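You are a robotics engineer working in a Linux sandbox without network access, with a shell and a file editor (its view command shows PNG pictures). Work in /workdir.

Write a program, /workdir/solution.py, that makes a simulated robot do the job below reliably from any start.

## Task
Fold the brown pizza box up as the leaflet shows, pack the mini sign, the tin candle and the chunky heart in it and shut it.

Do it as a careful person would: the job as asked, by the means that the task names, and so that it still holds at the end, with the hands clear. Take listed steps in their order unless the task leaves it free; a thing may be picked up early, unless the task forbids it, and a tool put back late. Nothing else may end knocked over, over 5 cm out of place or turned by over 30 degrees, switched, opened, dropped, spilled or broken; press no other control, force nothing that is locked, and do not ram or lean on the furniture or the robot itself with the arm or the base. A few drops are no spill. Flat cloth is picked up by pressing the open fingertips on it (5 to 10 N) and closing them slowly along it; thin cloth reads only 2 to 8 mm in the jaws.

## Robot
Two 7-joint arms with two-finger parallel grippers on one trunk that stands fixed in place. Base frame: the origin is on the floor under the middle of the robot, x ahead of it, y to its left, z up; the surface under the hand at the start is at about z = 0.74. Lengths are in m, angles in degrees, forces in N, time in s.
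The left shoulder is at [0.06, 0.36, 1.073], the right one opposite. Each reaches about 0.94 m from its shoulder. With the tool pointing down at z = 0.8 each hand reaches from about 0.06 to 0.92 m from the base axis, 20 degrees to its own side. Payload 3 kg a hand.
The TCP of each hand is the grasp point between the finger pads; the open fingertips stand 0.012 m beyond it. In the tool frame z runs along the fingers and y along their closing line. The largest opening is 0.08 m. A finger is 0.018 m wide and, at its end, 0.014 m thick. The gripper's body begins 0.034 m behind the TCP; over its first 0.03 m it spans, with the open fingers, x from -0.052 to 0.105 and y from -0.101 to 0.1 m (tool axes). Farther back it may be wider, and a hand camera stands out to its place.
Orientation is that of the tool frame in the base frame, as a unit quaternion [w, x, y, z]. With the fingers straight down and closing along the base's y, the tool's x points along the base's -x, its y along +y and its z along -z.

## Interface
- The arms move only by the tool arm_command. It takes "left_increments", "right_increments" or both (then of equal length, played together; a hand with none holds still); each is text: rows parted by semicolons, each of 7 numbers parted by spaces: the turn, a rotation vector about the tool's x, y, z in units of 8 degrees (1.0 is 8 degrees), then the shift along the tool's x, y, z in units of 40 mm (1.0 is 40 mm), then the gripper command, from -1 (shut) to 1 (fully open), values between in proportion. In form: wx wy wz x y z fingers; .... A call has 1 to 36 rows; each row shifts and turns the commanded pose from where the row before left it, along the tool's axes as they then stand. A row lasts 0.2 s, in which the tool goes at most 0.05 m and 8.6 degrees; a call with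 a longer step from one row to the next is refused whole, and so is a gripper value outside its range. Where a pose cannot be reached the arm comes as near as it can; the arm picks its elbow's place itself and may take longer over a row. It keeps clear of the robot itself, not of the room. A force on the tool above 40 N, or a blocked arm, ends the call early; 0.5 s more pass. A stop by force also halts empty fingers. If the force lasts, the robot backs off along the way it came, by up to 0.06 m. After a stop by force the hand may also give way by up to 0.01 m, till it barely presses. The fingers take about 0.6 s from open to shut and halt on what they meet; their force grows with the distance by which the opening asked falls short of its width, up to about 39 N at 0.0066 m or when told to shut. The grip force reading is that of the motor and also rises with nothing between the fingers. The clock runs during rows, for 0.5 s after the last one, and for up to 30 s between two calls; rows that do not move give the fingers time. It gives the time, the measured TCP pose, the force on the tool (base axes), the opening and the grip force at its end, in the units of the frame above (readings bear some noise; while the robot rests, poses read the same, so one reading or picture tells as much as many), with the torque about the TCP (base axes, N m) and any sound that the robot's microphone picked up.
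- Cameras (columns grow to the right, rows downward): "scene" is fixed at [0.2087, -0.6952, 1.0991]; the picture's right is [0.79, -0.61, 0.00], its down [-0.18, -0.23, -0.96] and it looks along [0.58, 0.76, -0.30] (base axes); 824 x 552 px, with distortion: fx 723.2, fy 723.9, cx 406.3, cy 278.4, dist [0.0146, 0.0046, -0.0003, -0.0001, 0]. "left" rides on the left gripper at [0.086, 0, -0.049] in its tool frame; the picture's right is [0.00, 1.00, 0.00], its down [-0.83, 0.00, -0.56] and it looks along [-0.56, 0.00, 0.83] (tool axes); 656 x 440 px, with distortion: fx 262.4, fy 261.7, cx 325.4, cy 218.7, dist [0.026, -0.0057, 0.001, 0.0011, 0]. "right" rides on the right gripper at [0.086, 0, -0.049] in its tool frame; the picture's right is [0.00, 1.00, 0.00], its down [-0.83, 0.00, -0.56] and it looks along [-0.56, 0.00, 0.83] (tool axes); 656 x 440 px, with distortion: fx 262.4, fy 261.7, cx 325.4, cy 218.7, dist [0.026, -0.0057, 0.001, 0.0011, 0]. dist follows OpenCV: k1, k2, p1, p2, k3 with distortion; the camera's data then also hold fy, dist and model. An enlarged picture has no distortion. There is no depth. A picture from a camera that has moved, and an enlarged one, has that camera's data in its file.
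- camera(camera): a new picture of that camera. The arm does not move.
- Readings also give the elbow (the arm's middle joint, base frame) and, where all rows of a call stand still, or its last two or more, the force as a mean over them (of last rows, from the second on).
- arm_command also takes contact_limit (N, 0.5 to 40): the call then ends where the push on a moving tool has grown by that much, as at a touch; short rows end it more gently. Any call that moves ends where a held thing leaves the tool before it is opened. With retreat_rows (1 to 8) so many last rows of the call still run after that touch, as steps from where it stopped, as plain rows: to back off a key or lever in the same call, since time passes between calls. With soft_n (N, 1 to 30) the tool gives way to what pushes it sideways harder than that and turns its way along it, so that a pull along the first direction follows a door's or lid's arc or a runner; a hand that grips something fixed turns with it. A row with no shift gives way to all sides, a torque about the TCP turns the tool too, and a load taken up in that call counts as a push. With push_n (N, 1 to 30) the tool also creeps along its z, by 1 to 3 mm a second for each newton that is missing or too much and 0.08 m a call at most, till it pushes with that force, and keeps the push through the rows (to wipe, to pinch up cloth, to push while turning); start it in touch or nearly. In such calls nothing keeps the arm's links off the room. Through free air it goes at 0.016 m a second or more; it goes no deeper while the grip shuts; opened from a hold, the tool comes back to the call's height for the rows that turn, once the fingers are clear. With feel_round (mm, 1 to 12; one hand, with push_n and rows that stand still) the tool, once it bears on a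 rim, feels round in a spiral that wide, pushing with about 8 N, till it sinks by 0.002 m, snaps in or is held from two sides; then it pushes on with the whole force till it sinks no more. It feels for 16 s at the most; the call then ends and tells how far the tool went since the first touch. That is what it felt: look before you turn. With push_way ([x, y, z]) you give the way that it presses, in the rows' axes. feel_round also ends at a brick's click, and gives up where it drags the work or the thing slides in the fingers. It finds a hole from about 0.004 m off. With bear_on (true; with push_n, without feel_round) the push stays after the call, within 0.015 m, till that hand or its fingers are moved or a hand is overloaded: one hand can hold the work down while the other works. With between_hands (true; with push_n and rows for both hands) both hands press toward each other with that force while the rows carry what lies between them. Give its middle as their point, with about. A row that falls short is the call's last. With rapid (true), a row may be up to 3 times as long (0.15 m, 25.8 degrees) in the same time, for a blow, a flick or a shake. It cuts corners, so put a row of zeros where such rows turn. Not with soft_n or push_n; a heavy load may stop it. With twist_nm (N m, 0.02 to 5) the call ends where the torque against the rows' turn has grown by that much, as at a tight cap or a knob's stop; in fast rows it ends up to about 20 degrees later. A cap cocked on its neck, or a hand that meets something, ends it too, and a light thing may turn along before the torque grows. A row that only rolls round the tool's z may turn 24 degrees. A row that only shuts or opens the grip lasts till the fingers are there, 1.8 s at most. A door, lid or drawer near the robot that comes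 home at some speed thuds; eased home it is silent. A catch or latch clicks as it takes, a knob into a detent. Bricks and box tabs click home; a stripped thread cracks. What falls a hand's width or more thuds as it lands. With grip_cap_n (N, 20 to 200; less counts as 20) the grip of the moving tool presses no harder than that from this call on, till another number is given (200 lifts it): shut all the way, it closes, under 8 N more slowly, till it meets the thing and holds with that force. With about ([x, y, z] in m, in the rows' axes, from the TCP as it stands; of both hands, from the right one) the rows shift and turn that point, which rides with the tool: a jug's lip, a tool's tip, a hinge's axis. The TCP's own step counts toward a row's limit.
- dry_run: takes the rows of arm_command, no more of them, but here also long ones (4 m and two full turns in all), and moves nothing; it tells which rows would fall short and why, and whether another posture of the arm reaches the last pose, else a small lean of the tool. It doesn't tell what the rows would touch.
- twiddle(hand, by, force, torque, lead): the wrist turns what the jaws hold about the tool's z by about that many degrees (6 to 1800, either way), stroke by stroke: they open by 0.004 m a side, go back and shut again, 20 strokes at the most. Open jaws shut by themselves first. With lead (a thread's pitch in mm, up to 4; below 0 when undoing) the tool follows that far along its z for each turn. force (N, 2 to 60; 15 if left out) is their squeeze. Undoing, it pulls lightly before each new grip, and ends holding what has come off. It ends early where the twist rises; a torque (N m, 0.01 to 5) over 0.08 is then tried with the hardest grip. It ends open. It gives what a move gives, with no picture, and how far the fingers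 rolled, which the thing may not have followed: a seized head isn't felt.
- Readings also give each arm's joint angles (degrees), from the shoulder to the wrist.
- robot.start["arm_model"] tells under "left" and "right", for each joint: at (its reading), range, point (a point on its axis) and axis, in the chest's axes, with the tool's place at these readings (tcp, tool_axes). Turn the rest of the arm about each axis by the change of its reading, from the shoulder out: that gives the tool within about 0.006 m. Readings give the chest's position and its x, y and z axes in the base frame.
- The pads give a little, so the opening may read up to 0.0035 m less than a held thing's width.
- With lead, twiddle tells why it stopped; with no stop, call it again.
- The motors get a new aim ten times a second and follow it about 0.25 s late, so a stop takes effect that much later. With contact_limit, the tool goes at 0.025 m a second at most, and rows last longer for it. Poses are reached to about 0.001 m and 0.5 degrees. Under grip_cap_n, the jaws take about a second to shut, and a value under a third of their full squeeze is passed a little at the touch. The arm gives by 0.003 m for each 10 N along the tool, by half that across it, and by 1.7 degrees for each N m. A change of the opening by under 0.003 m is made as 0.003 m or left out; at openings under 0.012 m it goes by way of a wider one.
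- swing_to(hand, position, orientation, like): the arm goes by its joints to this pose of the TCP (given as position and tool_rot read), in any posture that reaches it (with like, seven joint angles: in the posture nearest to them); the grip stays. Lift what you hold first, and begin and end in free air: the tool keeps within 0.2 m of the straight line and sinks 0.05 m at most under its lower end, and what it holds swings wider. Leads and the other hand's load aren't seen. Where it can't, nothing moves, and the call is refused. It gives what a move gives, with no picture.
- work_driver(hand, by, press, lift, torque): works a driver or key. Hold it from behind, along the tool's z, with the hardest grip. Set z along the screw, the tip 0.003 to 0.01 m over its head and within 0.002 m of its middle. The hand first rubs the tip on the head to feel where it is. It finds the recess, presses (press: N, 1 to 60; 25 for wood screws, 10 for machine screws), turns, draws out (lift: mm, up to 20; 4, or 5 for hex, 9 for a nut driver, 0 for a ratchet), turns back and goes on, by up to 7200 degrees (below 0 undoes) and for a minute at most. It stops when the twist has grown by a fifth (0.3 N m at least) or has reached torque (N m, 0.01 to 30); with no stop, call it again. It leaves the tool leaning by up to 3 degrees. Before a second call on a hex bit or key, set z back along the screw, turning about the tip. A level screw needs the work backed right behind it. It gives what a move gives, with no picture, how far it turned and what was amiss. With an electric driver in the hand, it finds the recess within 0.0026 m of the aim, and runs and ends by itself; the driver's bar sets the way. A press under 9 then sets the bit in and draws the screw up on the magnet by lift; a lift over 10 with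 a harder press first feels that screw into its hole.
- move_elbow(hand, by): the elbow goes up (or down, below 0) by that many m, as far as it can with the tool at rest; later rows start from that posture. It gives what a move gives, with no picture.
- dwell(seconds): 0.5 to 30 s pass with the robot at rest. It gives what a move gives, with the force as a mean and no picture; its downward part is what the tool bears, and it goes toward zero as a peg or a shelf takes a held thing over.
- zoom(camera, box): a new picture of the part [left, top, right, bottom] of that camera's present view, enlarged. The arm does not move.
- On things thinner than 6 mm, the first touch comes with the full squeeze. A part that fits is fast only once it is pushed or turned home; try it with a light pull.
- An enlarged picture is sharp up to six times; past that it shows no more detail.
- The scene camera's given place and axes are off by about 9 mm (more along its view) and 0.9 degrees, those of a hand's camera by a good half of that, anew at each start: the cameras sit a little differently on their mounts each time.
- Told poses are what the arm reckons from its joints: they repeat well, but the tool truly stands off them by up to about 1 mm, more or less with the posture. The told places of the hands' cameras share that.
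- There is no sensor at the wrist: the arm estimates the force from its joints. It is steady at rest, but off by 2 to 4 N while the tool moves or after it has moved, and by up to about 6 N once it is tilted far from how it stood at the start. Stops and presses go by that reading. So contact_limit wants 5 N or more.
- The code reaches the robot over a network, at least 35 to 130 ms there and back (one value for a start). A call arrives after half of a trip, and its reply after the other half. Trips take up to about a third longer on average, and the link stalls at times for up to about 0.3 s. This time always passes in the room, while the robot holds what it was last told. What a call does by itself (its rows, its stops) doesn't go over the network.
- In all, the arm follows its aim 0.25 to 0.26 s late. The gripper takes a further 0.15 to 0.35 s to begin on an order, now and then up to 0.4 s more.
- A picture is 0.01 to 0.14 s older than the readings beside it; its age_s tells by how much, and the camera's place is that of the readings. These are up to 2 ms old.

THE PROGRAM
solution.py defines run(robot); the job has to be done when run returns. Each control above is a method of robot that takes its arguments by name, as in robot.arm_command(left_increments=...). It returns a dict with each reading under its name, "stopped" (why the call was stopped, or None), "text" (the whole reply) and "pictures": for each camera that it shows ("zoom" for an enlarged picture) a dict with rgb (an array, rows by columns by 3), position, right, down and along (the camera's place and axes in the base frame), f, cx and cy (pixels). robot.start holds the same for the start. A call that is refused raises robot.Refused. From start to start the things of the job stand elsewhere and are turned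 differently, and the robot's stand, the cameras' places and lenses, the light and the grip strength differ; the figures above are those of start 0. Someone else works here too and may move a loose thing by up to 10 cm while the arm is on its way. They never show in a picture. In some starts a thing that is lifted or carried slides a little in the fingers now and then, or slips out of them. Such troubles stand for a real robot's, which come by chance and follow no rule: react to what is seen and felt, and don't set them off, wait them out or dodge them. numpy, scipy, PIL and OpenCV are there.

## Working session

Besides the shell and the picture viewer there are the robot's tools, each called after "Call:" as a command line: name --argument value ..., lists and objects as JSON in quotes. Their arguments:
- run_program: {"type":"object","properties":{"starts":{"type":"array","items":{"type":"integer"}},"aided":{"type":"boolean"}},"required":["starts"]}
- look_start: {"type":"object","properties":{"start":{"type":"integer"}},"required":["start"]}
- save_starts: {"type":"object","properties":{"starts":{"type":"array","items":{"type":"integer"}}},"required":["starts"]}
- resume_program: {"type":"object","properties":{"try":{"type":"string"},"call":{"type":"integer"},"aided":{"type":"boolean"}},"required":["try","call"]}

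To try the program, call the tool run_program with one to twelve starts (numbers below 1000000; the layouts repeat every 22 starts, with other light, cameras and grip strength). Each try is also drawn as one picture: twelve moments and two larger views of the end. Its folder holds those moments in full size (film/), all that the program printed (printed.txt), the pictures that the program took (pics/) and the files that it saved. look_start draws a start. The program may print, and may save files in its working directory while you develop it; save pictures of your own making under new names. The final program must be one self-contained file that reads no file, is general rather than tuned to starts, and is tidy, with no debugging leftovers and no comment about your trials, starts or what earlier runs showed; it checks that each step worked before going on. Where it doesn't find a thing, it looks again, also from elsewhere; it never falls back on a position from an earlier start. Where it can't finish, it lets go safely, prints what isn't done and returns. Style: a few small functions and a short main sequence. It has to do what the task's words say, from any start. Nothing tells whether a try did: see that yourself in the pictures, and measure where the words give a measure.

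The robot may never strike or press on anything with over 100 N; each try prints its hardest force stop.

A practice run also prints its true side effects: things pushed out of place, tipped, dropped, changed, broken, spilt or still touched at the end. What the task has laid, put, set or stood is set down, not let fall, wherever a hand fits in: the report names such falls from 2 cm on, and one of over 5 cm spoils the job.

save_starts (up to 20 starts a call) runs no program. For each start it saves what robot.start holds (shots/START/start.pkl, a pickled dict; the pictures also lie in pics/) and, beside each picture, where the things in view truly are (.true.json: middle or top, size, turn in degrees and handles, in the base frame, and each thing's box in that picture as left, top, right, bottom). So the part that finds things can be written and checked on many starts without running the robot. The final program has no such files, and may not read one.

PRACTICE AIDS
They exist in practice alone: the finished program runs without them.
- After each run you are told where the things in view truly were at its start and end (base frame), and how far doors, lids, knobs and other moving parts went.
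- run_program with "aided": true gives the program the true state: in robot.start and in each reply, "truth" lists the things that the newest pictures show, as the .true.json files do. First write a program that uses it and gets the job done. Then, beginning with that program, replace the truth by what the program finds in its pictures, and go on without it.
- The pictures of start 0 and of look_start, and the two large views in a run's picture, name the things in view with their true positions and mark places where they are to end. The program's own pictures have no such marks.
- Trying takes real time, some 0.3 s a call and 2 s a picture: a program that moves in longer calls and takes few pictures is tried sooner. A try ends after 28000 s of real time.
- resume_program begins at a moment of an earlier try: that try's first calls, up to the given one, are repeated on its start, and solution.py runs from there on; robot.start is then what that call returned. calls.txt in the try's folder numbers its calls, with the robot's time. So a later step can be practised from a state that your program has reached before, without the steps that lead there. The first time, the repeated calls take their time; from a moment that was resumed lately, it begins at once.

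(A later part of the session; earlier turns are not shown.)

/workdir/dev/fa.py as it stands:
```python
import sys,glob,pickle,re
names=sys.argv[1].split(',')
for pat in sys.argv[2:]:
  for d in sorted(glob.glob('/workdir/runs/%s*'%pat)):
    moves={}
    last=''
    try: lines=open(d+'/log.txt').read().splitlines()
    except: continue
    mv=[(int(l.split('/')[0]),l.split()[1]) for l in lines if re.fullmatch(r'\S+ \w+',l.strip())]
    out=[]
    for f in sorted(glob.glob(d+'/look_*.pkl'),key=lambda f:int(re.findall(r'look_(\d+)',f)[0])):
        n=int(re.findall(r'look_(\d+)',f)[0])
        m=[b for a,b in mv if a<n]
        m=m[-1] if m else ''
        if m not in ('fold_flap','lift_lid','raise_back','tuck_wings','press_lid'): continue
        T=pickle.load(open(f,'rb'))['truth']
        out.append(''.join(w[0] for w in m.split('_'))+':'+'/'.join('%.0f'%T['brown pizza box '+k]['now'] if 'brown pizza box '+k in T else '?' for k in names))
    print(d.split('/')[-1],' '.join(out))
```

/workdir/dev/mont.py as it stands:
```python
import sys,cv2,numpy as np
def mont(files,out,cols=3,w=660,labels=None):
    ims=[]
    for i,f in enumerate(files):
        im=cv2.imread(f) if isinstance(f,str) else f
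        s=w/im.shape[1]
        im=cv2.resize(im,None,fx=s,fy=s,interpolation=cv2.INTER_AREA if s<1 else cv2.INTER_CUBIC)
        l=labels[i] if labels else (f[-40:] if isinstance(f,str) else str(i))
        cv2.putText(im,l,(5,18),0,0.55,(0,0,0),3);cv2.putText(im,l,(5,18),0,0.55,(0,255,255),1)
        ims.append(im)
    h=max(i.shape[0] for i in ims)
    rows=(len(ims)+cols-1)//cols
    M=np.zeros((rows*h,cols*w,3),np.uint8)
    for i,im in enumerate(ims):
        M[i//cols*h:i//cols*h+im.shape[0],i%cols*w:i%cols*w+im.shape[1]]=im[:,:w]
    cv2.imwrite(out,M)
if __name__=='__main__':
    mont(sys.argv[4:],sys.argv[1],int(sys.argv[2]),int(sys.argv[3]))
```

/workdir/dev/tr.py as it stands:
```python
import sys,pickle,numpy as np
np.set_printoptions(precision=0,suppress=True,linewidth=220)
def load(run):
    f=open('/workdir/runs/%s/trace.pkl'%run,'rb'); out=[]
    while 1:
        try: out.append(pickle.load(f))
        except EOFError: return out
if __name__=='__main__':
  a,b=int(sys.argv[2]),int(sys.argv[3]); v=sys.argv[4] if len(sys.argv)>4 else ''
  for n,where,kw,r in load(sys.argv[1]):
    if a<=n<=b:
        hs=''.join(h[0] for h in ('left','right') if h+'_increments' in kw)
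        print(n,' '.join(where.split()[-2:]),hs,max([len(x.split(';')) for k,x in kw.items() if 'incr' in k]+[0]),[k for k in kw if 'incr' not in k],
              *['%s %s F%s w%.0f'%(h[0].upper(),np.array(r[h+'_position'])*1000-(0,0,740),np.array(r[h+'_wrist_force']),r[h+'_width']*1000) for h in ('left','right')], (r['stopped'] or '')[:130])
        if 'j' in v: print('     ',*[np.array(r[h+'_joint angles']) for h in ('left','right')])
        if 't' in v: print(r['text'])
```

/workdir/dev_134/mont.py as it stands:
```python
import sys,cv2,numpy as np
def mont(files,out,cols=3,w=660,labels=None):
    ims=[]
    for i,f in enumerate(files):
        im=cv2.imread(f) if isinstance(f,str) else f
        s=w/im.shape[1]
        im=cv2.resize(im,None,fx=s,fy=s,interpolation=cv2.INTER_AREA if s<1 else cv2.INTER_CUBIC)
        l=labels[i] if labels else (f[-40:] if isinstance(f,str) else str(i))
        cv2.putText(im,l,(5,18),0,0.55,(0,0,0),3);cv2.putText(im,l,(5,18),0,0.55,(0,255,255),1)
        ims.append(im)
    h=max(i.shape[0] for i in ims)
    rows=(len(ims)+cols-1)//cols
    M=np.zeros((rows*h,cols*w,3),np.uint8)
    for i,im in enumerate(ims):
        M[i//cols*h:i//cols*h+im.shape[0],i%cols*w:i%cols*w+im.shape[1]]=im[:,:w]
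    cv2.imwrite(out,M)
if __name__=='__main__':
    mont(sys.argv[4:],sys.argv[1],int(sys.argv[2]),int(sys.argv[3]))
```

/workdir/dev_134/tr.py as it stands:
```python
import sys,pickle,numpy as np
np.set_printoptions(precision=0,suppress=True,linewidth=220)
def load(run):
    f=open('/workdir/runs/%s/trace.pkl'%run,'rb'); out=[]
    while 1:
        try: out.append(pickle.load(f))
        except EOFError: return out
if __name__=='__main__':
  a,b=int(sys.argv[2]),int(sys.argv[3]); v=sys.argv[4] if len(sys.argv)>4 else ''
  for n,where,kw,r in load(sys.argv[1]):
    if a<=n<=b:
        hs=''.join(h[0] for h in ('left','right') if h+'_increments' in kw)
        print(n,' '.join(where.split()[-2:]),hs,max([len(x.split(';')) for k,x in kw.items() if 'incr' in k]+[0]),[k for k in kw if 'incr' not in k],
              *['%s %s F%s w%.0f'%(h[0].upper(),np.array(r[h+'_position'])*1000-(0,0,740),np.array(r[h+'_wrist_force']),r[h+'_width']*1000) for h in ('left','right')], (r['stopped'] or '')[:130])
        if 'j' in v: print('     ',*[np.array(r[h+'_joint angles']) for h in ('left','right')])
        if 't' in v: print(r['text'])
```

Call:
run_program --starts '[22,29,27,36,23,28,32,33]' --aided true

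```text
start 22: the program ran to its end; ended at 956 s after 409 calls; force stops 0; side effects: none; picture: runs/161_start22/film.png
truly, at the start (base frame, m): brown pizza box middle [0.717, 0.069, 0.741], turned 166.0 degrees; mini sign middle [0.622, -0.329, 0.751], turned 2.0 degrees; brown pizza box inside top [0.717, 0.068, 0.743], turned 166.0 degrees; tin candle middle [0.753, -0.321, 0.756], turned -12.0 degrees; chunky heart middle [0.87, 0.33, 0.75], turned -91.0 degrees; brown pizza box right front ear middle [0.639, 0.211, 0.741], turned to -0.0 degrees (shut 90.0, open 0.0); brown pizza box lid flap middle [0.635, -0.252, 0.741], turned to 0.0 degrees (shut 90.0, open 0.0); brown pizza box front wall middle [0.746, 0.182, 0.741], turned to -0.0 degrees (shut 90.0, open 0.0); brown pizza box wall top middle [0.753, 0.208, 0.741], turned to -0.0 degrees (shut 90.0, open 0.0); brown pizza box inner wall middle [0.76, 0.234, 0.741], turned to 0.0 degrees (shut 90.0, open 0.0); brown pizza box right side middle [0.61, 0.097, 0.741], turned to 0.0 degrees (shut 90.0, open 0.0); brown pizza box right lid wing middle [0.563, -0.128, 0.741], turned to 0.0 degrees (shut 90.0, open 0.0); brown pizza box lid middle [0.661, -0.15, 0.741], turned to 0.0 degrees (shut 90.0, open 0.0); brown pizza box left lid wing middle [0.758, -0.178, 0.741], turned to 0.0 degrees (shut 90.0, open 0.0); brown pizza box left front ear middle [0.853, 0.156, 0.741], turned to -0.0 degrees (shut 90.0, open 0.0); brown pizza box right back ear middle [0.582, -0.015, 0.741], turned to 0.0 degrees (shut 90.0, open 0.0)
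truly, at the end (base frame, m): brown pizza box middle [0.635, 0.043, 0.741], turned 122.0 degrees; brown pizza box lid middle [0.631, 0.04, 0.786], turned to 91.7 degrees (shut 90.0, open 0.0); brown pizza box wall top middle [0.71, 0.09, 0.79], turned to 88.9 degrees (shut 90.0, open 0.0); brown pizza box right lid wing middle [0.589, 0.111, 0.767], turned to 87.7 degrees (shut 90.0, open 0.0); brown pizza box right side middle [0.588, 0.116, 0.766], turned to 89.4 degrees (shut 90.0, open 0.0); brown pizza box left lid wing middle [0.678, -0.028, 0.767], turned to 87.7 degrees (shut 90.0, open 0.0); brown pizza box left side middle [0.682, -0.03, 0.766], turned to 89.4 degrees (shut 90.0, open 0.0); brown pizza box inner wall middle [0.706, 0.088, 0.766], turned to 90.2 degrees (shut 90.0, open 0.0); brown pizza box lid flap middle [0.702, 0.085, 0.763], turned to 94.6 degrees (shut 90.0, open 0.0); brown pizza box front wall middle [0.712, 0.092, 0.766], turned to 89.4 degrees (shut 90.0, open 0.0); brown pizza box right back ear middle [0.528, 0.046, 0.766], turned to 90.0 degrees (shut 90.0, open 0.0); brown pizza box back wall middle [0.558, -0.006, 0.766], turned to 90.5 degrees (shut 90.0, open 0.0); box leaflet middle [1.033, -0.099, 0.873], turned -101.0 degrees
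truly, parts that move: brown pizza box right front ear turns from 90 (shut) to 0 (open) degrees: -0 at the start, -74 to 100.2 on the way, 89.6 at the end; brown pizza box lid flap turns from 90 (shut) to 0 (open) degrees: 0 at the start, 0 to 172 on the way, 94.6 at the end; brown pizza box front wall turns from 90 (shut) to 0 (open) degrees: -0 at the start, -0.1 to 90.8 on the way, 89.4 at the end; brown pizza box wall top turns from 90 (shut) to 0 (open) degrees: -0 at the start, -0 to 97.2 on the way, 88.9 at the end; brown pizza box inner wall turns from 90 (shut) to 0 (open) degrees: 0 at the start, 0 to 109.4 on the way, 90.2 at the end; brown pizza box right side turns from 90 (shut) to 0 (open) degrees: 0 at the start, 0 to 159.6 on the way, 89.4 at the end; brown pizza box right lid wing turns from 90 (shut) to 0 (open) degrees: 0 at the start, -0.2 to 93.7 on the way, 87.7 at the end; brown pizza box lid turns from 90 (shut) to 0 (open) degrees: 0 at the start, -1 to 91.7 on the way, 91.7 at the end

start 29: the program ran to its end; ended at 907 s after 398 calls; force stops 0; side effects: none; picture: runs/161_start29/film.png
truly, at the start (base frame, m): brown pizza box middle [0.677, 0.002, 0.741], turned -175.0 degrees; mini sign middle [0.704, -0.484, 0.751], turned -45.0 degrees; brown pizza box inside top [0.677, 0.0, 0.743], turned -175.0 degrees; tin candle middle [0.903, -0.381, 0.756], turned -3.0 degrees; chunky heart middle [0.797, 0.251, 0.75], turned -23.0 degrees; brown pizza box inner wall middle [0.662, 0.171, 0.741], turned to 0.0 degrees (shut 90.0, open 0.0); brown pizza box wall top middle [0.665, 0.145, 0.741], turned to -0.0 degrees (shut 90.0, open 0.0); brown pizza box front wall middle [0.667, 0.117, 0.741], turned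 to -0.0 degrees (shut 90.0, open 0.0); brown pizza box right front ear middle [0.557, 0.109, 0.741], turned to -0.0 degrees (shut 90.0, open 0.0); brown pizza box left front ear middle [0.777, 0.129, 0.741], turned to -0.0 degrees (shut 90.0, open 0.0); brown pizza box right side middle [0.567, -0.008, 0.741], turned to 0.0 degrees (shut 90.0, open 0.0); brown pizza box left side middle [0.788, 0.012, 0.741], turned to 0.0 degrees (shut 90.0, open 0.0); brown pizza box back wall middle [0.688, -0.113, 0.741], turned to -0.0 degrees (shut 90.0, open 0.0); brown pizza box right back ear middle [0.577, -0.123, 0.741], turned to 0.0 degrees (shut 90.0, open 0.0); brown pizza box left back ear middle [0.798, -0.103, 0.741], turned to 0.0 degrees (shut 90.0, open 0.0)
truly, at the end (base frame, m): brown pizza box middle [0.631, 0.045, 0.741], turned 120.0 degrees; brown pizza box inside top [0.63, 0.044, 0.743], turned 120.0 degrees; brown pizza box lid middle [0.627, 0.042, 0.786], turned to 91.7 degrees (shut 90.0, open 0.0); brown pizza box wall top middle [0.708, 0.088, 0.79], turned to 82.9 degrees (shut 90.0, open 0.0); brown pizza box right lid wing middle [0.589, 0.116, 0.767], turned to 87.7 degrees (shut 90.0, open 0.0); brown pizza box right side middle [0.589, 0.12, 0.766], turned to 89.4 degrees (shut 90.0, open 0.0); brown pizza box right front ear middle [0.68, 0.138, 0.766], turned to 89.6 degrees (shut 90.0, open 0.0); brown pizza box left lid wing middle [0.671, -0.028, 0.767], turned to 87.7 degrees (shut 90.0, open 0.0); brown pizza box left side middle [0.674, -0.031, 0.766], turned to 89.4 degrees (shut 90.0, open 0.0); brown pizza box inner wall middle [0.705, 0.087, 0.767], turned to 96.2 degrees (shut 90.0, open 0.0); brown pizza box lid flap middle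 [0.701, 0.084, 0.763], turned to 94.2 degrees (shut 90.0, open 0.0); brown pizza box front wall middle [0.711, 0.09, 0.766], turned to 89.4 degrees (shut 90.0, open 0.0); brown pizza box back wall middle [0.552, 0.0, 0.766], turned to 90.5 degrees (shut 90.0, open 0.0); box leaflet middle [1.041, 0.049, 0.873], turned -98.0 degrees
truly, parts that move: brown pizza box inner wall turns from 90 (shut) to 0 (open) degrees: 0 at the start, 0 to 120.1 on the way, 96.2 at the end; brown pizza box wall top turns from 90 (shut) to 0 (open) degrees: -0 at the start, -0 to 88.7 on the way, 82.9 at the end; brown pizza box front wall turns from 90 (shut) to 0 (open) degrees: -0 at the start, -0 to 92 on the way, 89.4 at the end; brown pizza box right front ear turns from 90 (shut) to 0 (open) degrees: -0 at the start, -72 to 100.4 on the way, 89.6 at the end; brown pizza box left front ear turns from 90 (shut) to 0 (open) degrees: -0 at the start, -75.3 to 103 on the way, 89.6 at the end; brown pizza box right side turns from 90 (shut) to 0 (open) degrees: 0 at the start, 0 to 159 on the way, 89.4 at the end; brown pizza box left side turns from 90 (shut) to 0 (open) degrees: 0 at the start, 0 to 160 on the way, 89.4 at the end; brown pizza box back wall turns from 90 (shut) to 0 (open) degrees: -0 at the start, -1.2 to 90.5 on the way, 90.5 at the end

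start 27: the program ran to its end; ended at 857 s after 363 calls; force stops 0; side effects: none; picture: runs/161_start27/film.png
truly, at the start (base frame, m): brown pizza box middle [0.674, -0.013, 0.741], turned -171.0 degrees; mini sign middle [0.636, -0.451, 0.751], turned -148.0 degrees; brown pizza box inside top [0.674, -0.015, 0.743], turned -171.0 degrees; tin candle middle [0.804, -0.434, 0.756], turned -43.0 degrees; chunky heart middle [0.719, 0.238, 0.75], turned 158.0 degrees; brown pizza box right front ear middle [0.546, 0.086, 0.741], turned to -0.0 degrees (shut 90.0, open 0.0); brown pizza box inner wall middle [0.648, 0.155, 0.741], turned to 0.0 degrees (shut 90.0, open 0.0); brown pizza box wall top middle [0.652, 0.128, 0.741], turned to -0.0 degrees (shut 90.0, open 0.0); brown pizza box front wall middle [0.656, 0.101, 0.741], turned to -0.0 degrees (shut 90.0, open 0.0); brown pizza box right side middle [0.564, -0.03, 0.741], turned to -0.0 degrees (shut 90.0, open 0.0); brown pizza box right lid wing middle [0.609, -0.255, 0.741], turned to 0.0 degrees (shut 90.0, open 0.0); brown pizza box right back ear middle [0.582, -0.144, 0.741], turned to 0.0 degrees (shut 90.0, open 0.0); brown pizza box left front ear middle [0.765, 0.12, 0.741], turned to -0.0 degrees (shut 90.0, open 0.0); brown pizza box lid middle [0.708, -0.237, 0.741], turned to 0.0 degrees (shut 90.0, open 0.0); brown pizza box lid flap middle [0.725, -0.342, 0.741], turned to 0.0 degrees (shut 90.0, open 0.0); brown pizza box left side middle [0.783, 0.004, 0.741], turned to 0.0 degrees (shut 90.0, open 0.0)
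truly, at the end (base frame, m): brown pizza box middle [0.638, 0.042, 0.741], turned 121.0 degrees; brown pizza box lid middle [0.634, 0.04, 0.786], turned to 91.7 degrees (shut 90.0, open 0.0); brown pizza box wall top middle [0.713, 0.088, 0.79], turned to 84.2 degrees (shut 90.0, open 0.0); brown pizza box right lid wing middle [0.593, 0.112, 0.767], turned to 87.7 degrees (shut 90.0, open 0.0); brown pizza box right side middle [0.593, 0.117, 0.766], turned to 89.4 degrees (shut 90.0, open 0.0); brown pizza box left lid wing middle [0.678, -0.03, 0.767], turned to 87.7 degrees (shut 90.0, open 0.0); brown pizza box left side middle [0.682, -0.032, 0.766], turned to 89.4 degrees (shut 90.0, open 0.0); brown pizza box inner wall middle [0.71, 0.086, 0.767], turned to 94.9 degrees (shut 90.0, open 0.0); brown pizza box lid flap middle [0.706, 0.083, 0.763], turned to 94.0 degrees (shut 90.0, open 0.0); brown pizza box front wall middle [0.716, 0.09, 0.766], turned to 89.4 degrees (shut 90.0, open 0.0); brown pizza box right back ear middle [0.531, 0.048, 0.766], turned to 90.0 degrees (shut 90.0, open 0.0); brown pizza box back wall middle [0.559, -0.005, 0.766], turned to 90.5 degrees (shut 90.0, open 0.0); box leaflet middle [0.984, -0.027, 0.873], turned -89.0 degrees
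truly, parts that move: brown pizza box right front ear turns from 90 (shut) to 0 (open) degrees: -0 at the start, -75 to 100.7 on the way, 89.6 at the end; brown pizza box inner wall turns from 90 (shut) to 0 (open) degrees: 0 at the start, 0 to 117.9 on the way, 94.9 at the end; brown pizza box wall top turns from 90 (shut) to 0 (open) degrees: -0 at the start, -0 to 89.4 on the way, 84.2 at the end; brown pizza box front wall turns from 90 (shut) to 0 (open) degrees: -0 at the start, -0 to 92.1 on the way, 89.4 at the end; brown pizza box right side turns from 90 (shut) to 0 (open) degrees: -0 at the start, -0 to 159.9 on the way, 89.4 at the end; brown pizza box right lid wing turns from 90 (shut) to 0 (open) degrees: 0 at the start, 0 to 94.5 on the way, 87.7 at the end; brown pizza box right back ear turns from 90 (shut) to 0 (open) degrees: 0 at the start, -74.9 to 90 on the way, 90 at the end; brown pizza box left front ear turns from 90 (shut) to 0 (open) degrees: -0 at the start, -74.3 to 103.2 on the way, 89.6 at the end

start 36: the program ran to its end; ended at 881 s after 385 calls; force stops 0; side effects: none; picture: runs/161_start36/film.png
truly, at the start (base frame, m): brown pizza box middle [0.695, 0.056, 0.741], turned 176.0 degrees; mini sign middle [0.637, -0.411, 0.751], turned 47.0 degrees; brown pizza box inside top [0.695, 0.054, 0.743], turned 176.0 degrees; tin candle middle [0.736, -0.363, 0.756], turned -15.0 degrees; chunky heart middle [0.905, 0.314, 0.75], turned 3.0 degrees; brown pizza box lid flap middle [0.671, -0.275, 0.741], turned to 0.0 degrees (shut 90.0, open 0.0); brown pizza box right lid wing middle [0.578, -0.166, 0.741], turned to 0.0 degrees (shut 90.0, open 0.0); brown pizza box lid middle [0.679, -0.17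, 0.741], turned to 0.0 degrees (shut 90.0, open 0.0); brown pizza box right front ear middle [0.593, 0.181, 0.741], turned to -0.0 degrees (shut 90.0, open 0.0); brown pizza box right side middle [0.585, 0.064, 0.741], turned to 0.0 degrees (shut 90.0, open 0.0); brown pizza box right back ear middle [0.577, -0.051, 0.741], turned to 0.0 degrees (shut 90.0, open 0.0); brown pizza box left lid wing middle [0.779, -0.18, 0.741], turned to 0.0 degrees (shut 90.0, open 0.0); brown pizza box front wall middle [0.703, 0.172, 0.741], turned to -0.0 degrees (shut 90.0, open 0.0); brown pizza box back wall middle [0.687, -0.059, 0.741], turned to -0.0 degrees (shut 90.0, open 0.0); brown pizza box wall top middle [0.705, 0.199, 0.741], turned to -0.0 degrees (shut 90.0, open 0.0); brown pizza box inner wall middle [0.707, 0.226, 0.741], turned to 0.0 degrees (shut 90.0, open 0.0)
truly, at the end (base frame, m): brown pizza box middle [0.633, 0.047, 0.741], turned 120.0 degrees; brown pizza box inside top [0.631, 0.046, 0.743], turned 120.0 degrees; brown pizza box lid middle [0.629, 0.045, 0.786], turned to 91.7 degrees (shut 90.0, open 0.0); brown pizza box wall top middle [0.71, 0.091, 0.79], turned to 84.4 degrees (shut 90.0, open 0.0); brown pizza box right lid wing middle [0.59, 0.118, 0.767], turned to 87.7 degrees (shut 90.0, open 0.0); brown pizza box right side middle [0.59, 0.122, 0.766], turned to 89.4 degrees (shut 90.0, open 0.0); brown pizza box left lid wing middle [0.672, -0.026, 0.767], turned to 87.7 degrees (shut 90.0, open 0.0); brown pizza box left side middle [0.676, -0.028, 0.766], turned to 89.4 degrees (shut 90.0, open 0.0); brown pizza box inner wall middle [0.706, 0.089, 0.767], turned to 94.7 degrees (shut 90.0, open 0.0); brown pizza box lid flap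 middle [0.702, 0.086, 0.763], turned to 94.4 degrees (shut 90.0, open 0.0); brown pizza box front wall middle [0.713, 0.093, 0.766], turned to 89.4 degrees (shut 90.0, open 0.0); brown pizza box right back ear middle [0.527, 0.055, 0.766], turned to 90.0 degrees (shut 90.0, open 0.0); brown pizza box back wall middle [0.554, 0.002, 0.766], turned to 90.5 degrees (shut 90.0, open 0.0); box leaflet middle [1.052, 0.041, 0.873], turned -96.0 degrees
truly, parts that move: brown pizza box lid flap turns from 90 (shut) to 0 (open) degrees: 0 at the start, 0 to 172 on the way, 94.4 at the end; brown pizza box right lid wing turns from 90 (shut) to 0 (open) degrees: 0 at the start, 0 to 93.4 on the way, 87.7 at the end; brown pizza box lid turns from 90 (shut) to 0 (open) degrees: 0 at the start, -1.2 to 91.7 on the way, 91.7 at the end; brown pizza box right front ear turns from 90 (shut) to 0 (open) degrees: -0 at the start, -74.5 to 100.1 on the way, 89.6 at the end; brown pizza box right side turns from 90 (shut) to 0 (open) degrees: 0 at the start, -0.1 to 159.8 on the way, 89.4 at the end; brown pizza box right back ear turns from 90 (shut) to 0 (open) degrees: 0 at the start, -74.4 to 90 on the way, 90 at the end; brown pizza box left lid wing turns from 90 (shut) to 0 (open) degrees: 0 at the start, 0 to 103.4 on the way, 87.7 at the end; brown pizza box front wall turns from 90 (shut) to 0 (open) degrees: -0 at the start, -0 to 91.4 on the way, 89.4 at the end

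start 23: the program ran to its end; ended at 998 s after 444 calls; force stops 0; side effects: none; picture: runs/161_start23/film.png
truly, at the start (base frame, m): brown pizza box middle [0.655, 0.013, 0.741], turned 151.0 degrees; mini sign middle [0.562, -0.413, 0.751], turned 77.0 degrees; brown pizza box inside top [0.655, 0.011, 0.743], turned 151.0 degrees; tin candle middle [0.686, -0.427, 0.756], turned 11.0 degrees; chunky heart middle [0.795, 0.261, 0.75], turned -158.0 degrees; brown pizza box lid flap middle [0.492, -0.277, 0.741], turned to 0.0 degrees (shut 90.0, open 0.0); brown pizza box lid middle [0.544, -0.184, 0.741], turned to -0.0 degrees (shut 90.0, open 0.0); brown pizza box right lid wing middle [0.455, -0.138, 0.741], turned to 0.0 degrees (shut 90.0, open 0.0); brown pizza box right side middle [0.559, 0.067, 0.741], turned to 0.0 degrees (shut 90.0, open 0.0); brown pizza box right front ear middle [0.617, 0.169, 0.741], turned to -0.0 degrees (shut 90.0, open 0.0); brown pizza box left lid wing middle [0.63, -0.237, 0.741], turned to 0.0 degrees (shut 90.0, open 0.0); brown pizza box right back ear middle [0.503, -0.033, 0.741], turned to 0.0 degrees (shut 90.0, open 0.0); brown pizza box back wall middle [0.598, -0.088, 0.741], turned to -0.0 degrees (shut 90.0, open 0.0); brown pizza box front wall middle [0.712, 0.114, 0.741], turned to -0.0 degrees (shut 90.0, open 0.0); brown pizza box wall top middle [0.726, 0.138, 0.741], turned to -0.0 degrees (shut 90.0, open 0.0); brown pizza box left back ear middle [0.695, -0.142, 0.741], turned to 0.0 degrees (shut 90.0, open 0.0)
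truly, at the end (base frame, m): brown pizza box middle [0.585, 0.008, 0.741], turned 121.0 degrees; brown pizza box inside top [0.583, 0.007, 0.743], turned 121.0 degrees; brown pizza box lid middle [0.581, 0.006, 0.786], turned to 91.7 degrees (shut 90.0, open 0.0); brown pizza box wall top middle [0.661, 0.053, 0.79], turned to 86.4 degrees (shut 90.0, open 0.0); brown pizza box right lid wing middle [0.541, 0.078, 0.767], turned to 87.7 degrees (shut 90.0, open 0.0); brown pizza box right side middle [0.541, 0.083, 0.766], turned to 89.4 degrees (shut 90.0, open 0.0); brown pizza box right front ear middle [0.632, 0.103, 0.766], turned to 89.6 degrees (shut 90.0, open 0.0); brown pizza box left lid wing middle [0.625, -0.064, 0.767], turned to 87.7 degrees (shut 90.0, open 0.0); brown pizza box left side middle [0.629, -0.067, 0.766], turned to 89.4 degrees (shut 90.0, open 0.0); brown pizza box inner wall middle [0.658, 0.051, 0.766], turned to 92.8 degrees (shut 90.0, open 0.0); brown pizza box lid flap middle [0.654, 0.049, 0.763], turned to 93.8 degrees (shut 90.0, open 0.0); brown pizza box front wall middle [0.664, 0.055, 0.766], turned to 89.4 degrees (shut 90.0, open 0.0); brown pizza box right back ear middle [0.479, 0.015, 0.766], turned to 90.0 degrees (shut 90.0, open 0.0); brown pizza box back wall middle [0.506, -0.038, 0.766], turned to 90.5 degrees (shut 90.0, open 0.0); box leaflet middle [0.993, -0.02, 0.873], turned -80.0 degrees
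truly, parts that move: brown pizza box lid flap turns from 90 (shut) to 0 (open) degrees: 0 at the start, 0 to 172 on the way, 93.8 at the end; brown pizza box lid turns from 90 (shut) to 0 (open) degrees: -0 at the start, -1.1 to 91.7 on the way, 91.7 at the end; brown pizza box right lid wing turns from 90 (shut) to 0 (open) degrees: 0 at the start, -0.4 to 96.7 on the way, 87.7 at the end; brown pizza box right side turns from 90 (shut) to 0 (open) degrees: 0 at the start, -0.1 to 159.7 on the way, 89.4 at the end; brown pizza box right front ear turns from 90 (shut) to 0 (open) degrees: -0 at the start, -74.1 to 100.3 on the way, 89.6 at the end; brown pizza box left lid wing turns from 90 (shut) to 0 (open) degrees: 0 at the start, 0 to 101.8 on the way, 87.7 at the end; brown pizza box right back ear turns from 90 (shut) to 0 (open) degrees: 0 at the start, -74 to 90 on the way, 90 at the end; brown pizza box back wall turns from 90 (shut) to 0 (open) degrees: -0 at the start, -0.5 to 90.5 on the way, 90.5 at the end

start 28: the program ran to its end; ended at 973 s after 447 calls; force stops 1, the hardest at 40 N; side effects: none; picture: runs/161_start28/film.png
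truly, at the start (base frame, m): brown pizza box middle [0.574, 0.096, 0.741], turned -177.0 degrees; mini sign middle [0.619, -0.327, 0.751], turned -92.0 degrees; brown pizza box inside top [0.574, 0.094, 0.743], turned -177.0 degrees; tin candle middle [0.844, -0.317, 0.756], turned -105.0 degrees; chunky heart middle [0.659, 0.348, 0.75], turned 83.0 degrees; brown pizza box wall top middle [0.566, 0.238, 0.741], turned to -0.0 degrees (shut 90.0, open 0.0); brown pizza box inner wall middle [0.564, 0.265, 0.741], turned to 0.0 degrees (shut 90.0, open 0.0); brown pizza box front wall middle [0.567, 0.211, 0.741], turned to -0.0 degrees (shut 90.0, open 0.0); brown pizza box right front ear middle [0.457, 0.206, 0.741], turned to -0.0 degrees (shut 90.0, open 0.0); brown pizza box left front ear middle [0.677, 0.219, 0.741], turned to -0.0 degrees (shut 90.0, open 0.0); brown pizza box right side middle [0.463, 0.089, 0.741], turned to -0.0 degrees (shut 90.0, open 0.0); brown pizza box left side middle [0.684, 0.102, 0.741], turned to 0.0 degrees (shut 90.0, open 0.0); brown pizza box lid flap middle [0.593, -0.236, 0.741], turned to 0.0 degrees (shut 90.0, open 0.0); brown pizza box right lid wing middle [0.486, -0.139, 0.741], turned to 0.0 degrees (shut 90.0, open 0.0); brown pizza box lid middle [0.587, -0.13, 0.741], turned to 0.0 degrees (shut 90.0, open 0.0); brown pizza box back wall middle [0.58, -0.02, 0.741], turned to -0.0 degrees (shut 90.0, open 0.0)
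truly, at the end (base frame, m): brown pizza box middle [0.536, -0.031, 0.741], turned 121.0 degrees; brown pizza box inside top [0.534, -0.032, 0.743], turned 121.0 degrees; brown pizza box lid middle [0.532, -0.034, 0.786], turned to 91.7 degrees (shut 90.0, open 0.0); brown pizza box wall top middle [0.612, 0.014, 0.79], turned to 83.4 degrees (shut 90.0, open 0.0); brown pizza box right lid wing middle [0.491, 0.039, 0.767], turned to 87.7 degrees (shut 90.0, open 0.0); brown pizza box right side middle [0.491, 0.043, 0.766], turned to 89.4 degrees (shut 90.0, open 0.0); brown pizza box left lid wing middle [0.576, -0.103, 0.767], turned to 87.7 degrees (shut 90.0, open 0.0); brown pizza box left side middle [0.58, -0.106, 0.766], turned to 89.4 degrees (shut 90.0, open 0.0); brown pizza box inner wall middle [0.608, 0.012, 0.767], turned to 95.7 degrees (shut 90.0, open 0.0); brown pizza box lid flap middle [0.604, 0.009, 0.763], turned to 94.4 degrees (shut 90.0, open 0.0); brown pizza box front wall middle [0.615, 0.016, 0.766], turned to 89.4 degrees (shut 90.0, open 0.0); brown pizza box back wall middle [0.457, -0.078, 0.766], turned to 90.5 degrees (shut 90.0, open 0.0); box leaflet middle [0.935, -0.006, 0.873], turned -84.0 degrees; tea towel middle [0.608, -0.557, 0.757], its own corners [[0.734, -0.555, 0.742], [0.639, -0.547, 0.741], [0.485, -0.625, 0.741], [0.557, -0.515, 0.755]], 19% lying open
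truly, parts that move: brown pizza box wall top turns from 90 (shut) to 0 (open) degrees: -0 at the start, -0 to 88.4 on the way, 83.4 at the end; brown pizza box inner wall turns from 90 (shut) to 0 (open) degrees: 0 at the start, 0 to 118.3 on the way, 95.7 at the end; brown pizza box front wall turns from 90 (shut) to 0 (open) degrees: -0 at the start, -0 to 91.7 on the way, 89.4 at the end; brown pizza box right front ear turns from 90 (shut) to 0 (open) degrees: -0 at the start, -76.7 to 99.6 on the way, 89.6 at the end; brown pizza box left front ear turns from 90 (shut) to 0 (open) degrees: -0 at the start, -76.9 to 101.3 on the way, 89.6 at the end; brown pizza box right side turns from 90 (shut) to 0 (open) degrees: -0 at the start, -0.2 to 160.5 on the way, 89.4 at the end; brown pizza box left side turns from 90 (shut) to 0 (open) degrees: 0 at the start, 0 to 160.5 on the way, 89.4 at the end; brown pizza box lid flap turns from 90 (shut) to 0 (open) degrees: 0 at the start, 0 to 172 on the way, 94.4 at the end

start 32: the program ran to its end; ended at 865 s after 419 calls; force stops 0; side effects: none; picture: runs/161_start32/film.png
truly, at the start (base frame, m): brown pizza box middle [0.617, 0.045, 0.741], turned -158.0 degrees; mini sign middle [0.566, -0.315, 0.751], turned 147.0 degrees; brown pizza box inside top [0.617, 0.044, 0.743], turned -158.0 degrees; tin candle middle [0.848, -0.297, 0.756], turned -69.0 degrees; chunky heart middle [0.566, 0.319, 0.75], turned -93.0 degrees; brown pizza box left front ear middle [0.675, 0.195, 0.741], turned to -0.0 degrees (shut 90.0, open 0.0); brown pizza box inner wall middle [0.553, 0.203, 0.741], turned to 0.0 degrees (shut 90.0, open 0.0); brown pizza box wall top middle [0.563, 0.178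, 0.741], turned to -0.0 degrees (shut 90.0, open 0.0); brown pizza box front wall middle [0.573, 0.153, 0.741], turned to -0.0 degrees (shut 90.0, open 0.0); brown pizza box right lid wing middle [0.609, -0.205, 0.741], turned to 0.0 degrees (shut 90.0, open 0.0); brown pizza box left side middle [0.719, 0.086, 0.741], turned to 0.0 degrees (shut 90.0, open 0.0); brown pizza box right back ear middle [0.557, -0.103, 0.741], turned to 0.0 degrees (shut 90.0, open 0.0); brown pizza box right front ear middle [0.47, 0.113, 0.741], turned to -0.0 degrees (shut 90.0, open 0.0); brown pizza box lid middle [0.701, -0.165, 0.741], turned to 0.0 degrees (shut 90.0, open 0.0); brown pizza box lid flap middle [0.74, -0.263, 0.741], turned to 0.0 degrees (shut 90.0, open 0.0); brown pizza box back wall middle [0.66, -0.062, 0.741], turned to -0.0 degrees (shut 90.0, open 0.0)
truly, at the end (base frame, m): brown pizza box middle [0.532, -0.032, 0.741], turned 120.0 degrees; mini sign middle [0.529, -0.002, 0.754], turned -149.0 degrees; brown pizza box inside top [0.53, -0.033, 0.743], turned 120.0 degrees; tin candle middle [0.864, -0.214, 0.756], turned -77.0 degrees; chunky heart middle [0.627, 0.363, 0.75], turned -95.0 degrees; tea towel middle [0.608, -0.557, 0.757], its own corners [[0.734, -0.555, 0.742], [0.639, -0.547, 0.741], [0.485, -0.625, 0.741], [0.557, -0.515, 0.755]], 19% lying open; brown pizza box left lid wing middle [0.43, -0.198, 0.852], turned to 53.0 degrees (shut 90.0, open 0.0); brown pizza box left side middle [0.575, -0.107, 0.766], turned to 89.1 degrees (shut 90.0, open 0.0); brown pizza box wall top middle [0.608, 0.012, 0.79], turned to 83.6 degrees (shut 90.0, open 0.0); brown pizza box left back ear middle [0.484, -0.129, 0.766], turned to 86.4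 degrees (shut 90.0, open 0.0); brown pizza box front wall middle [0.611, 0.014, 0.766], turned to 89.4 degrees (shut 90.0, open 0.0); brown pizza box inner wall middle [0.605, 0.011, 0.767], turned to 95.4 degrees (shut 90.0, open 0.0); box leaflet middle [0.94, 0.038, 0.873], turned -90.0 degrees; brown pizza box lid flap middle [0.342, -0.142, 0.924], turned to 80.5 degrees (shut 90.0, open 0.0); brown pizza box right side middle [0.488, 0.043, 0.766], turned to 89.1 degrees (shut 90.0, open 0.0)
truly, parts that move: brown pizza box left front ear turns from 90 (shut) to 0 (open) degrees: -0 at the start, -76.4 to 99.8 on the way, 89.6 at the end; brown pizza box inner wall turns from 90 (shut) to 0 (open) degrees: 0 at the start, 0 to 120.7 on the way, 95.4 at the end; brown pizza box wall top turns from 90 (shut) to 0 (open) degrees: -0 at the start, -0 to 88.8 on the way, 83.6 at the end; brown pizza box front wall turns from 90 (shut) to 0 (open) degrees: -0 at the start, -0.2 to 91.6 on the way, 89.4 at the end; brown pizza box right lid wing turns from 90 (shut) to 0 (open) degrees: 0 at the start, 0 to 97.3 on the way, 51.2 at the end; brown pizza box left side turns from 90 (shut) to 0 (open) degrees: 0 at the start, 0 to 160.4 on the way, 89.1 at the end; brown pizza box right back ear turns from 90 (shut) to 0 (open) degrees: 0 at the start, -75.6 to 86.8 on the way, 86.6 at the end; brown pizza box right front ear turns from 90 (shut) to 0 (open) degrees: -0 at the start, -75.7 to 98.7 on the way, 89.6 at the end
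Not done: pack the items, shut the lid (the tin candle could not be gripped).

start 33: the program ran to its end; ended at 946 s after 410 calls; force stops 0; side effects: none; picture: runs/161_start33/film.png
truly, at the start (base frame, m): brown pizza box middle [0.666, 0.022, 0.741], turned -157.0 degrees; mini sign middle [0.59, -0.268, 0.751], turned -66.0 degrees; brown pizza box inside top [0.666, 0.021, 0.743], turned -157.0 degrees; tin candle middle [0.913, -0.368, 0.756], turned -59.0 degrees; chunky heart middle [0.661, 0.319, 0.75], turned 42.0 degrees; brown pizza box inner wall middle [0.599, 0.179, 0.741], turned to 0.0 degrees (shut 90.0, open 0.0); brown pizza box wall top middle [0.609, 0.154, 0.741], turned to -0.0 degrees (shut 90.0, open 0.0); brown pizza box front wall middle [0.62, 0.129, 0.741], turned to -0.0 degrees (shut 90.0, open 0.0); brown pizza box right front ear middle [0.518, 0.087, 0.741], turned to -0.0 degrees (shut 90.0, open 0.0); brown pizza box left front ear middle [0.721, 0.174, 0.741], turned to -0.0 degrees (shut 90.0, open 0.0); brown pizza box right side middle [0.564, -0.021, 0.741], turned to 0.0 degrees (shut 90.0, open 0.0); brown pizza box right lid wing middle [0.663, -0.228, 0.741], turned to 0.0 degrees (shut 90.0, open 0.0); brown pizza box right back ear middle [0.609, -0.127, 0.741], turned to 0.0 degrees (shut 90.0, open 0.0); brown pizza box left side middle [0.767, 0.066, 0.741], turned to 0.0 degrees (shut 90.0, open 0.0); brown pizza box lid middle [0.755, -0.186, 0.741], turned to 0.0 degrees (shut 90.0, open 0.0); brown pizza box lid flap middle [0.796, -0.283, 0.741], turned to 0.0 degrees (shut 90.0, open 0.0)
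truly, at the end (base frame, m): brown pizza box middle [0.582, 0.01, 0.741], turned 120.0 degrees; brown pizza box inside top [0.581, 0.009, 0.743], turned 120.0 degrees; brown pizza box lid middle [0.578, 0.008, 0.786], turned to 91.7 degrees (shut 90.0, open 0.0); brown pizza box wall top middle [0.659, 0.055, 0.79], turned to 82.6 degrees (shut 90.0, open 0.0); brown pizza box right lid wing middle [0.539, 0.08, 0.767], turned to 87.7 degrees (shut 90.0, open 0.0); brown pizza box right side middle [0.538, 0.085, 0.766], turned to 89.4 degrees (shut 90.0, open 0.0); brown pizza box left lid wing middle [0.622, -0.062, 0.767], turned to 87.8 degrees (shut 90.0, open 0.0); brown pizza box left side middle [0.626, -0.065, 0.766], turned to 89.4 degrees (shut 90.0, open 0.0); brown pizza box inner wall middle [0.655, 0.053, 0.767], turned to 96.5 degrees (shut 90.0, open 0.0); brown pizza box lid flap middle [0.651, 0.05, 0.763], turned to 94.1 degrees (shut 90.0, open 0.0); brown pizza box front wall middle [0.661, 0.056, 0.766], turned to 89.4 degrees (shut 90.0, open 0.0); brown pizza box right back ear middle [0.476, 0.017, 0.766], turned to 90.0 degrees (shut 90.0, open 0.0); brown pizza box left back ear middle [0.536, -0.086, 0.766], turned to 90.0 degrees (shut 90.0, open 0.0); brown pizza box back wall middle [0.503, -0.036, 0.766], turned to 90.5 degrees (shut 90.0, open 0.0); box leaflet middle [1.005, 0.027, 0.873], turned -87.0 degrees
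truly, parts that move: brown pizza box inner wall turns from 90 (shut) to 0 (open) degrees: 0 at the start, 0 to 120.3 on the way, 96.5 at the end; brown pizza box wall top turns from 90 (shut) to 0 (open) degrees: -0 at the start, -0 to 88.2 on the way, 82.6 at the end; brown pizza box front wall turns from 90 (shut) to 0 (open) degrees: -0 at the start, -0 to 91.7 on the way, 89.4 at the end; brown pizza box right front ear turns from 90 (shut) to 0 (open) degrees: -0 at the start, -75.2 to 98.7 on the way, 89.6 at the end; brown pizza box left front ear turns from 90 (shut) to 0 (open) degrees: -0 at the start, -76.3 to 100.8 on the way, 89.6 at the end; brown pizza box right side turns from 90 (shut) to 0 (open) degrees: 0 at the start, 0 to 160 on the way, 89.4 at the end; brown pizza box right lid wing turns from 90 (shut) to 0 (open) degrees: 0 at the start, 0 to 99.2 on the way, 87.7 at the end; brown pizza box right back ear turns from 90 (shut) to 0 (open) degrees: 0 at the start, -75.2 to 90 on the way, 90 at the end
```

```bash
cd /workdir; python3 dev/sm.py 161; python3 dev/fa.py "lid flap,lid" 161
```

```text
161_start22 {8 sign right G h 181 0 0 r67} low-0.2 {25 candle right G h 240 0 0 r46} low0.2 d@40 su@51 AGAIN:square_up@61 ffs@70 bb fns@95 ffe@110 cf@126 bbb rf@155 fbe@191 ffw@207 bbb fnw@237 ff@251 bb ERR@276[-0.2  3.5 -0.2] ll@276 rb@291 st@305 {321 sign right G h 181 0 0 r76} low0.7 {340 candle right G h 240 0 0 r62} low1.0 {359 heart left G h 90 0 10 r161} low6.2 tw@376 pl@391 | END  lid=88(92) bw=91() flap=94(95) fw=87(88) nw=89(88) 
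161_start23 {8 heart left G h 202 0 0 r29} low0.2 d@23 su@34 d@45 su@56 ffs@67 bbb fns@99 ffe@115 cf@131 bbb rf@160 fbe@186 ffw@202 bbb fnw@232 ff@246 bb ll@270 rb@285 st@300 {316 sign right G h 258 0 0 r23} low0.2 {335 candle right G h 240 0 0 r218} low-0.5 {354 heart left G h 206 0 0 r41} [361 row 23 (left hand): held thing left tool] {369 heart left S h 110 0 0 r17} low1.1 search@389 {394 heart left G h 158 0 0 r16} low7.3 tw@411 pl@426 | END  lid=91(92) bw=90() flap=94(94) fw=88(88) nw=88(88) 
161_start27 {8 heart left G h 158 0 0 r145} low-0.5 d@24 su@35 ffs@44 bb fns@69 ffe@83 cf@99 bbb rf@128 fbe@152 ffw@168 bb fnw@191 ff@205 bb ll@229 rb@244 st@259 {275 sign right G h 212 0 0 r93} low0.2 {294 candle right G h 240 0 0 r167} low-0.1 {313 heart left G h 138 0 0 r56} low-0.7 tw@330 pl@345 | END  lid=89(92) bw=91() flap=94(94) fw=88(88) nw=88(88) 
161_start28 {8 sign right G h 268 0 0 r103} low0.0 {25 heart left G h 82 0 0 r146} [33 row 8 (left hand): held thing left tool] search@42 {44 heart left G h 99 0 0 r182} low-0.4 d@59 su@70 ffs@80 bb fns@105 ffe@120 cf@136 bbb rf@165 fbe@190 [202 row 1 (left hand):  passed its limit at 40 N ] ffw@206 bbb fnw@236 ff@250 bb ll@274 rb@289 st@303 {319 sign right G h 268 0 0 r64} [326 row 4 (right hand): held thing left tool] search@334 {339 sign right G h 273 0 0 r66} low-0.6 {358 candle right G h 240 -8 0 r49} low0.5 {378 candle right G h 240 0 0 r53} low-0.8 {397 heart left G h 100 0 0 r196} low-0.6 tw@414 ANG@429:fw=42(87) pl@429 | END  lid=88(92) bw=90() flap=94(94) fw=87(88) nw=88(88) 
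161_start29 {9 heart left G h 155 0 0 r144} low0.2 d@24 su@35 ffs@44 bb fns@69 ffe@84 cf@100 bbb rf@129 fbe@159 ffw@176 bbb fnw@206 ff@220 bb ll@244 rb@259 st@274 {290 sign right G h 316 0 0 r97} low0.2 {309 candle right G h 210 -24 0 r145} low-2.1 {329 candle right G h 240 0 0 r195} low0.7 {348 heart left G h 155 0 0 r111} low-0.5 tw@365 ANG@380:fw=42(87) pl@380 ANG@396:flap=34(94) | END  lid=94(92) bw=95() flap=34(94) fw=100(88) nw=88(88) 
161_start32 {8 heart left G h 87 0 0 r197} low0.1 {25 sign right G h 327 0 0 r163} low-0.6 d@40 su@51 ffs@61 bb fns@86 ffe@101 cf@117 bbb rf@146 fbe@171 ffw@187 bbb fnw@217 ff@231 bb ll@255 rb@270 st@284 {300 sign right G h 168 0 0 r88} low-0.5 {319 candle right G h 240 -8 0 r71} {329 candle right G h 240 -8 0 r73} NOSIGHT@332 search@338 {340 candle right G h 240 -24 0 r13} NOSIGHT@343 search@349 {351 candle right G h 240 -24 0 r11} NOSIGHT@354 search@360 {362 candle right G h 255 -24 -5 r13} NOSIGHT@365 search@371 {374 candle right G h 240 -24 0 r13} NOSIGHT@377 search@383 {385 candle right G h 240 -24 0 r12} NOSIGHT@388 search@394 {397 candle right G h 240 -24 0 r12} NOSIGHT@400 search@406 {408 candle right G h 240 -24 0 r11} NOSIGHT@411 search@417 | END  Not done: pack the items, shut the lid (the tin candle could not be gripped).
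161_start33 {8 sign right G h 294 0 0 r219} low-0.7 {25 heart left G h 44 0 0 r166} low-0.4 d@40 su@51 ffs@61 bb fns@86 ffe@101 cf@117 bbb rf@146 fbe@171 ffw@187 bbb fnw@217 ff@231 bb ll@255 rb@270 st@285 {301 sign right G h 294 0 0 r142} low0.4 {320 candle right G h 195 -24 0 r91} low1.6 {340 candle right G h 240 0 0 r169} low0.2 {359 heart left G h 207 0 0 r150} low0.4 tw@377 ANG@392:fw=41(87) pl@392 | END  lid=90(92) bw=89() flap=94(94) fw=88(88) nw=88(88) 
161_start36 d@6 su@17 ffs@27 bbb fns@59 ffe@74 cf@90 bbb rf@119 fbe@145 ffw@162 bbb fnw@192 ff@206 bb ll@231 rb@246 st@260 {276 sign right G h 226 0 0 r47} low-0.5 {295 candle right G h 240 0 0 r197} low1.4 {314 heart left G h 180 -24 0 r73} low0.2 {334 heart left G h 183 0 0 r124} low0.0 tw@352 ANG@367:fw=40(87) pl@367 | END  lid=88(92) bw=90() flap=94(94) fw=87(88) nw=89(88) 
161_start22 ff:95/0 ll:81/-1 rb:81/16 tw:81/71 pl:95/92
161_start23 ff:94/0 ll:81/-1 rb:81/17 tw:81/70 pl:94/92
161_start27 ff:94/0 ll:81/-1 rb:81/17 tw:81/72 pl:94/92
161_start28 ff:94/0 ll:80/-1 rb:80/16 tw:80/72 pl:94/92
161_start29 ff:94/0 ll:80/-1 rb:80/17 tw:80/72 pl:94/92
161_start32 ff:94/0 ll:80/-1 rb:80/17
161_start33 ff:94/0 ll:80/-1 rb:80/17 tw:80/71 pl:94/92
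161_start36 ff:95/0 ll:80/-1 rb:80/17 tw:80/71 pl:94/92
```

```bash
cd /workdir; sed -n '/^319/,/^362/p' runs/161_start32/log.txt | cut -c1-200; ls runs/161_start32/pics | tail -12; grep -A8 "^394" runs/161_start23/log.txt | cut -c1-200; grep -A8 "^359" runs/161_start22/log.txt | cut -c1-200; python3 dev/tr.py 161_start32 319 332
```

```text
319/727s   grip tin candle right G h 240 -8 0 room 71
322/732s   sight tin candle True [ 848.3 -297.8    0. ] err [ 0.3 -0.8  0. ]
329/744s   grip tin candle right G h 240 -8 0 room 73
332/750s   sight tin candle False [ 848.3 -297.8    0. ] err [-15.7 -83.8   0. ]
338/757s   searched tin candle [ 865. -215.    0.] err [ 1. -1.  0.]
340/758s   grip tin candle right G h 240 -24 0 room 13
343/764s   sight tin candle False [ 865. -215.    0.] err [ 1. -1.  0.]
349/771s   searched tin candle [ 865.  -212.5    0. ] err [1.  1.5 0. ]
351/772s   grip tin candle right G h 240 -24 0 room 11
354/778s   sight tin candle False [ 865.  -212.5    0. ] err [1.  1.5 0. ]
360/785s   searched tin candle [ 867.5 -212.5    0. ] err [3.5 1.5 0. ]
362/787s   grip tin candle right G h 255 -24 -5 room 13
456_right.json
456_right.png
461_right.json
461_right.png
463_left.json
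463_left.png
464_right.json
464_right.png
466_left.json
466_left.png
467_right.json
467_right.png
394/888s   grip chunky heart left G h 158 0 0 room 16
397/893s   sight chunky heart True [591.7 229.6 154.5] err [ 0.7 -3.4 -0.5]
400/899s   held 48.6
403/911s   lowered 7.3 [554.6 -39.6  30.5] w 48.0
408/916s   sight chunky heart True [554.7 -38.1  36. ] err [-4.3 -1.1  1. ]
411/920s  look [582.4   6.9 -59.5] err [-0.8 -1.1  0.3] 
411/920s tuck_wings
426/959s  look [584.1   5.2 -59.4] err [ 0.4 -1.8  0.5] lid=71(70) bw=89() fw=87(87) nw=89(87)
426/959s press_lid
359/847s   grip chunky heart left G h 90 0 10 room 161
362/852s   sight chunky heart True [870.1 328.6 268.5] err [ 0.1 -1.4 -0.5]
365/859s   held 49.8
368/870s   lowered 6.2 [ 606.6   -2.  -149.6] w 49.6
373/876s   sight chunky heart True [600.7  -2.5 211.5] err [-4.3 -2.5  0.5]
376/880s  look [633.7  44.5 -59.5] err [-0.4 -0.2 -0.1] 
376/880s tuck_wings
391/917s  look [633.8  41.  -58.2] err [ 0.5 -1.1 -0.3] lid=70(71) bw=90() fw=87(87) nw=87(87)
391/917s press_lid
320 pick:840 _g:1546 r 9 [] L [660. 430. 272.] F[-1. -1. -0.] w80 R [ 570. -298.  259.] F[-0. -1. -3.] w74 
321 sight:806 _g:1546 r 8 [] L [660. 430. 272.] F[-2. -1.  1.] w80 R [ 841. -309.  123.] F[ 0.  0. -2.] w80 
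323 pick:848 _g:1546 r 2 [] L [660. 430. 272.] F[0. 0. 1.] w80 R [ 845. -303.   64.] F[-1.  0. -3.] w74 
324 pick:849 _g:1546 r 8 ['contact_limit'] L [660. 430. 272.] F[ 0. -1.  1.] w80 R [ 847. -298.   24.] F[ 1.  0. -2.] w74 
325 jaws:241 _g:1546 r 5 [] L [660. 430. 272.] F[ 0. -1.  2.] w80 R [ 848. -299.   24.] F[-0.  1. -3.] w0 
326 jaws:241 _g:1546 r 5 [] L [660. 430. 272.] F[ 0. -1.  2.] w80 R [ 848. -299.   24.] F[-0.  1. -3.] w80 
327 pick:857 _g:1546 r 3 [] L [660. 430. 272.] F[ 0. -3.  2.] w80 R [ 841. -311.  122.] F[-0.  0. -2.] w80 
328 pick:837 stand_back:693 lr 9 [] L [660. 430. 272.] F[ 0. -2.  3.] w80 R [ 660. -370.  271.] F[ 1.  0. -2.] w80 
330 pick:840 _g:1546 r 9 [] L [660. 430. 272.] F[1. 0. 1.] w80 R [ 571. -300.  260.] F[ 1.  0. -1.] w75 
331 sight:806 _g:1546 r 8 [] L [660. 430. 272.] F[ 2. -0.  2.] w80 R [ 840. -310.  123.] F[ 1.  1. -1.] w80 
```

```bash
cd /workdir; ls runs/161_start32/pics | tail -42 | grep png | tr '\n' ' '; cd runs/161_start32/pics; python3 /workdir/dev/mont.py /tmp/m.jpg 2 656 461_right.png 466_left.png
```

```text
420_right.png 426_right.png 428_left.png 429_right.png 431_left.png 432_right.png 437_right.png 439_left.png 440_right.png 442_left.png 443_right.png 450_right.png 452_left.png 453_right.png 455_left.png 456_right.png 461_right.png 463_left.png 464_right.png 466_left.png 467_right.png 
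```

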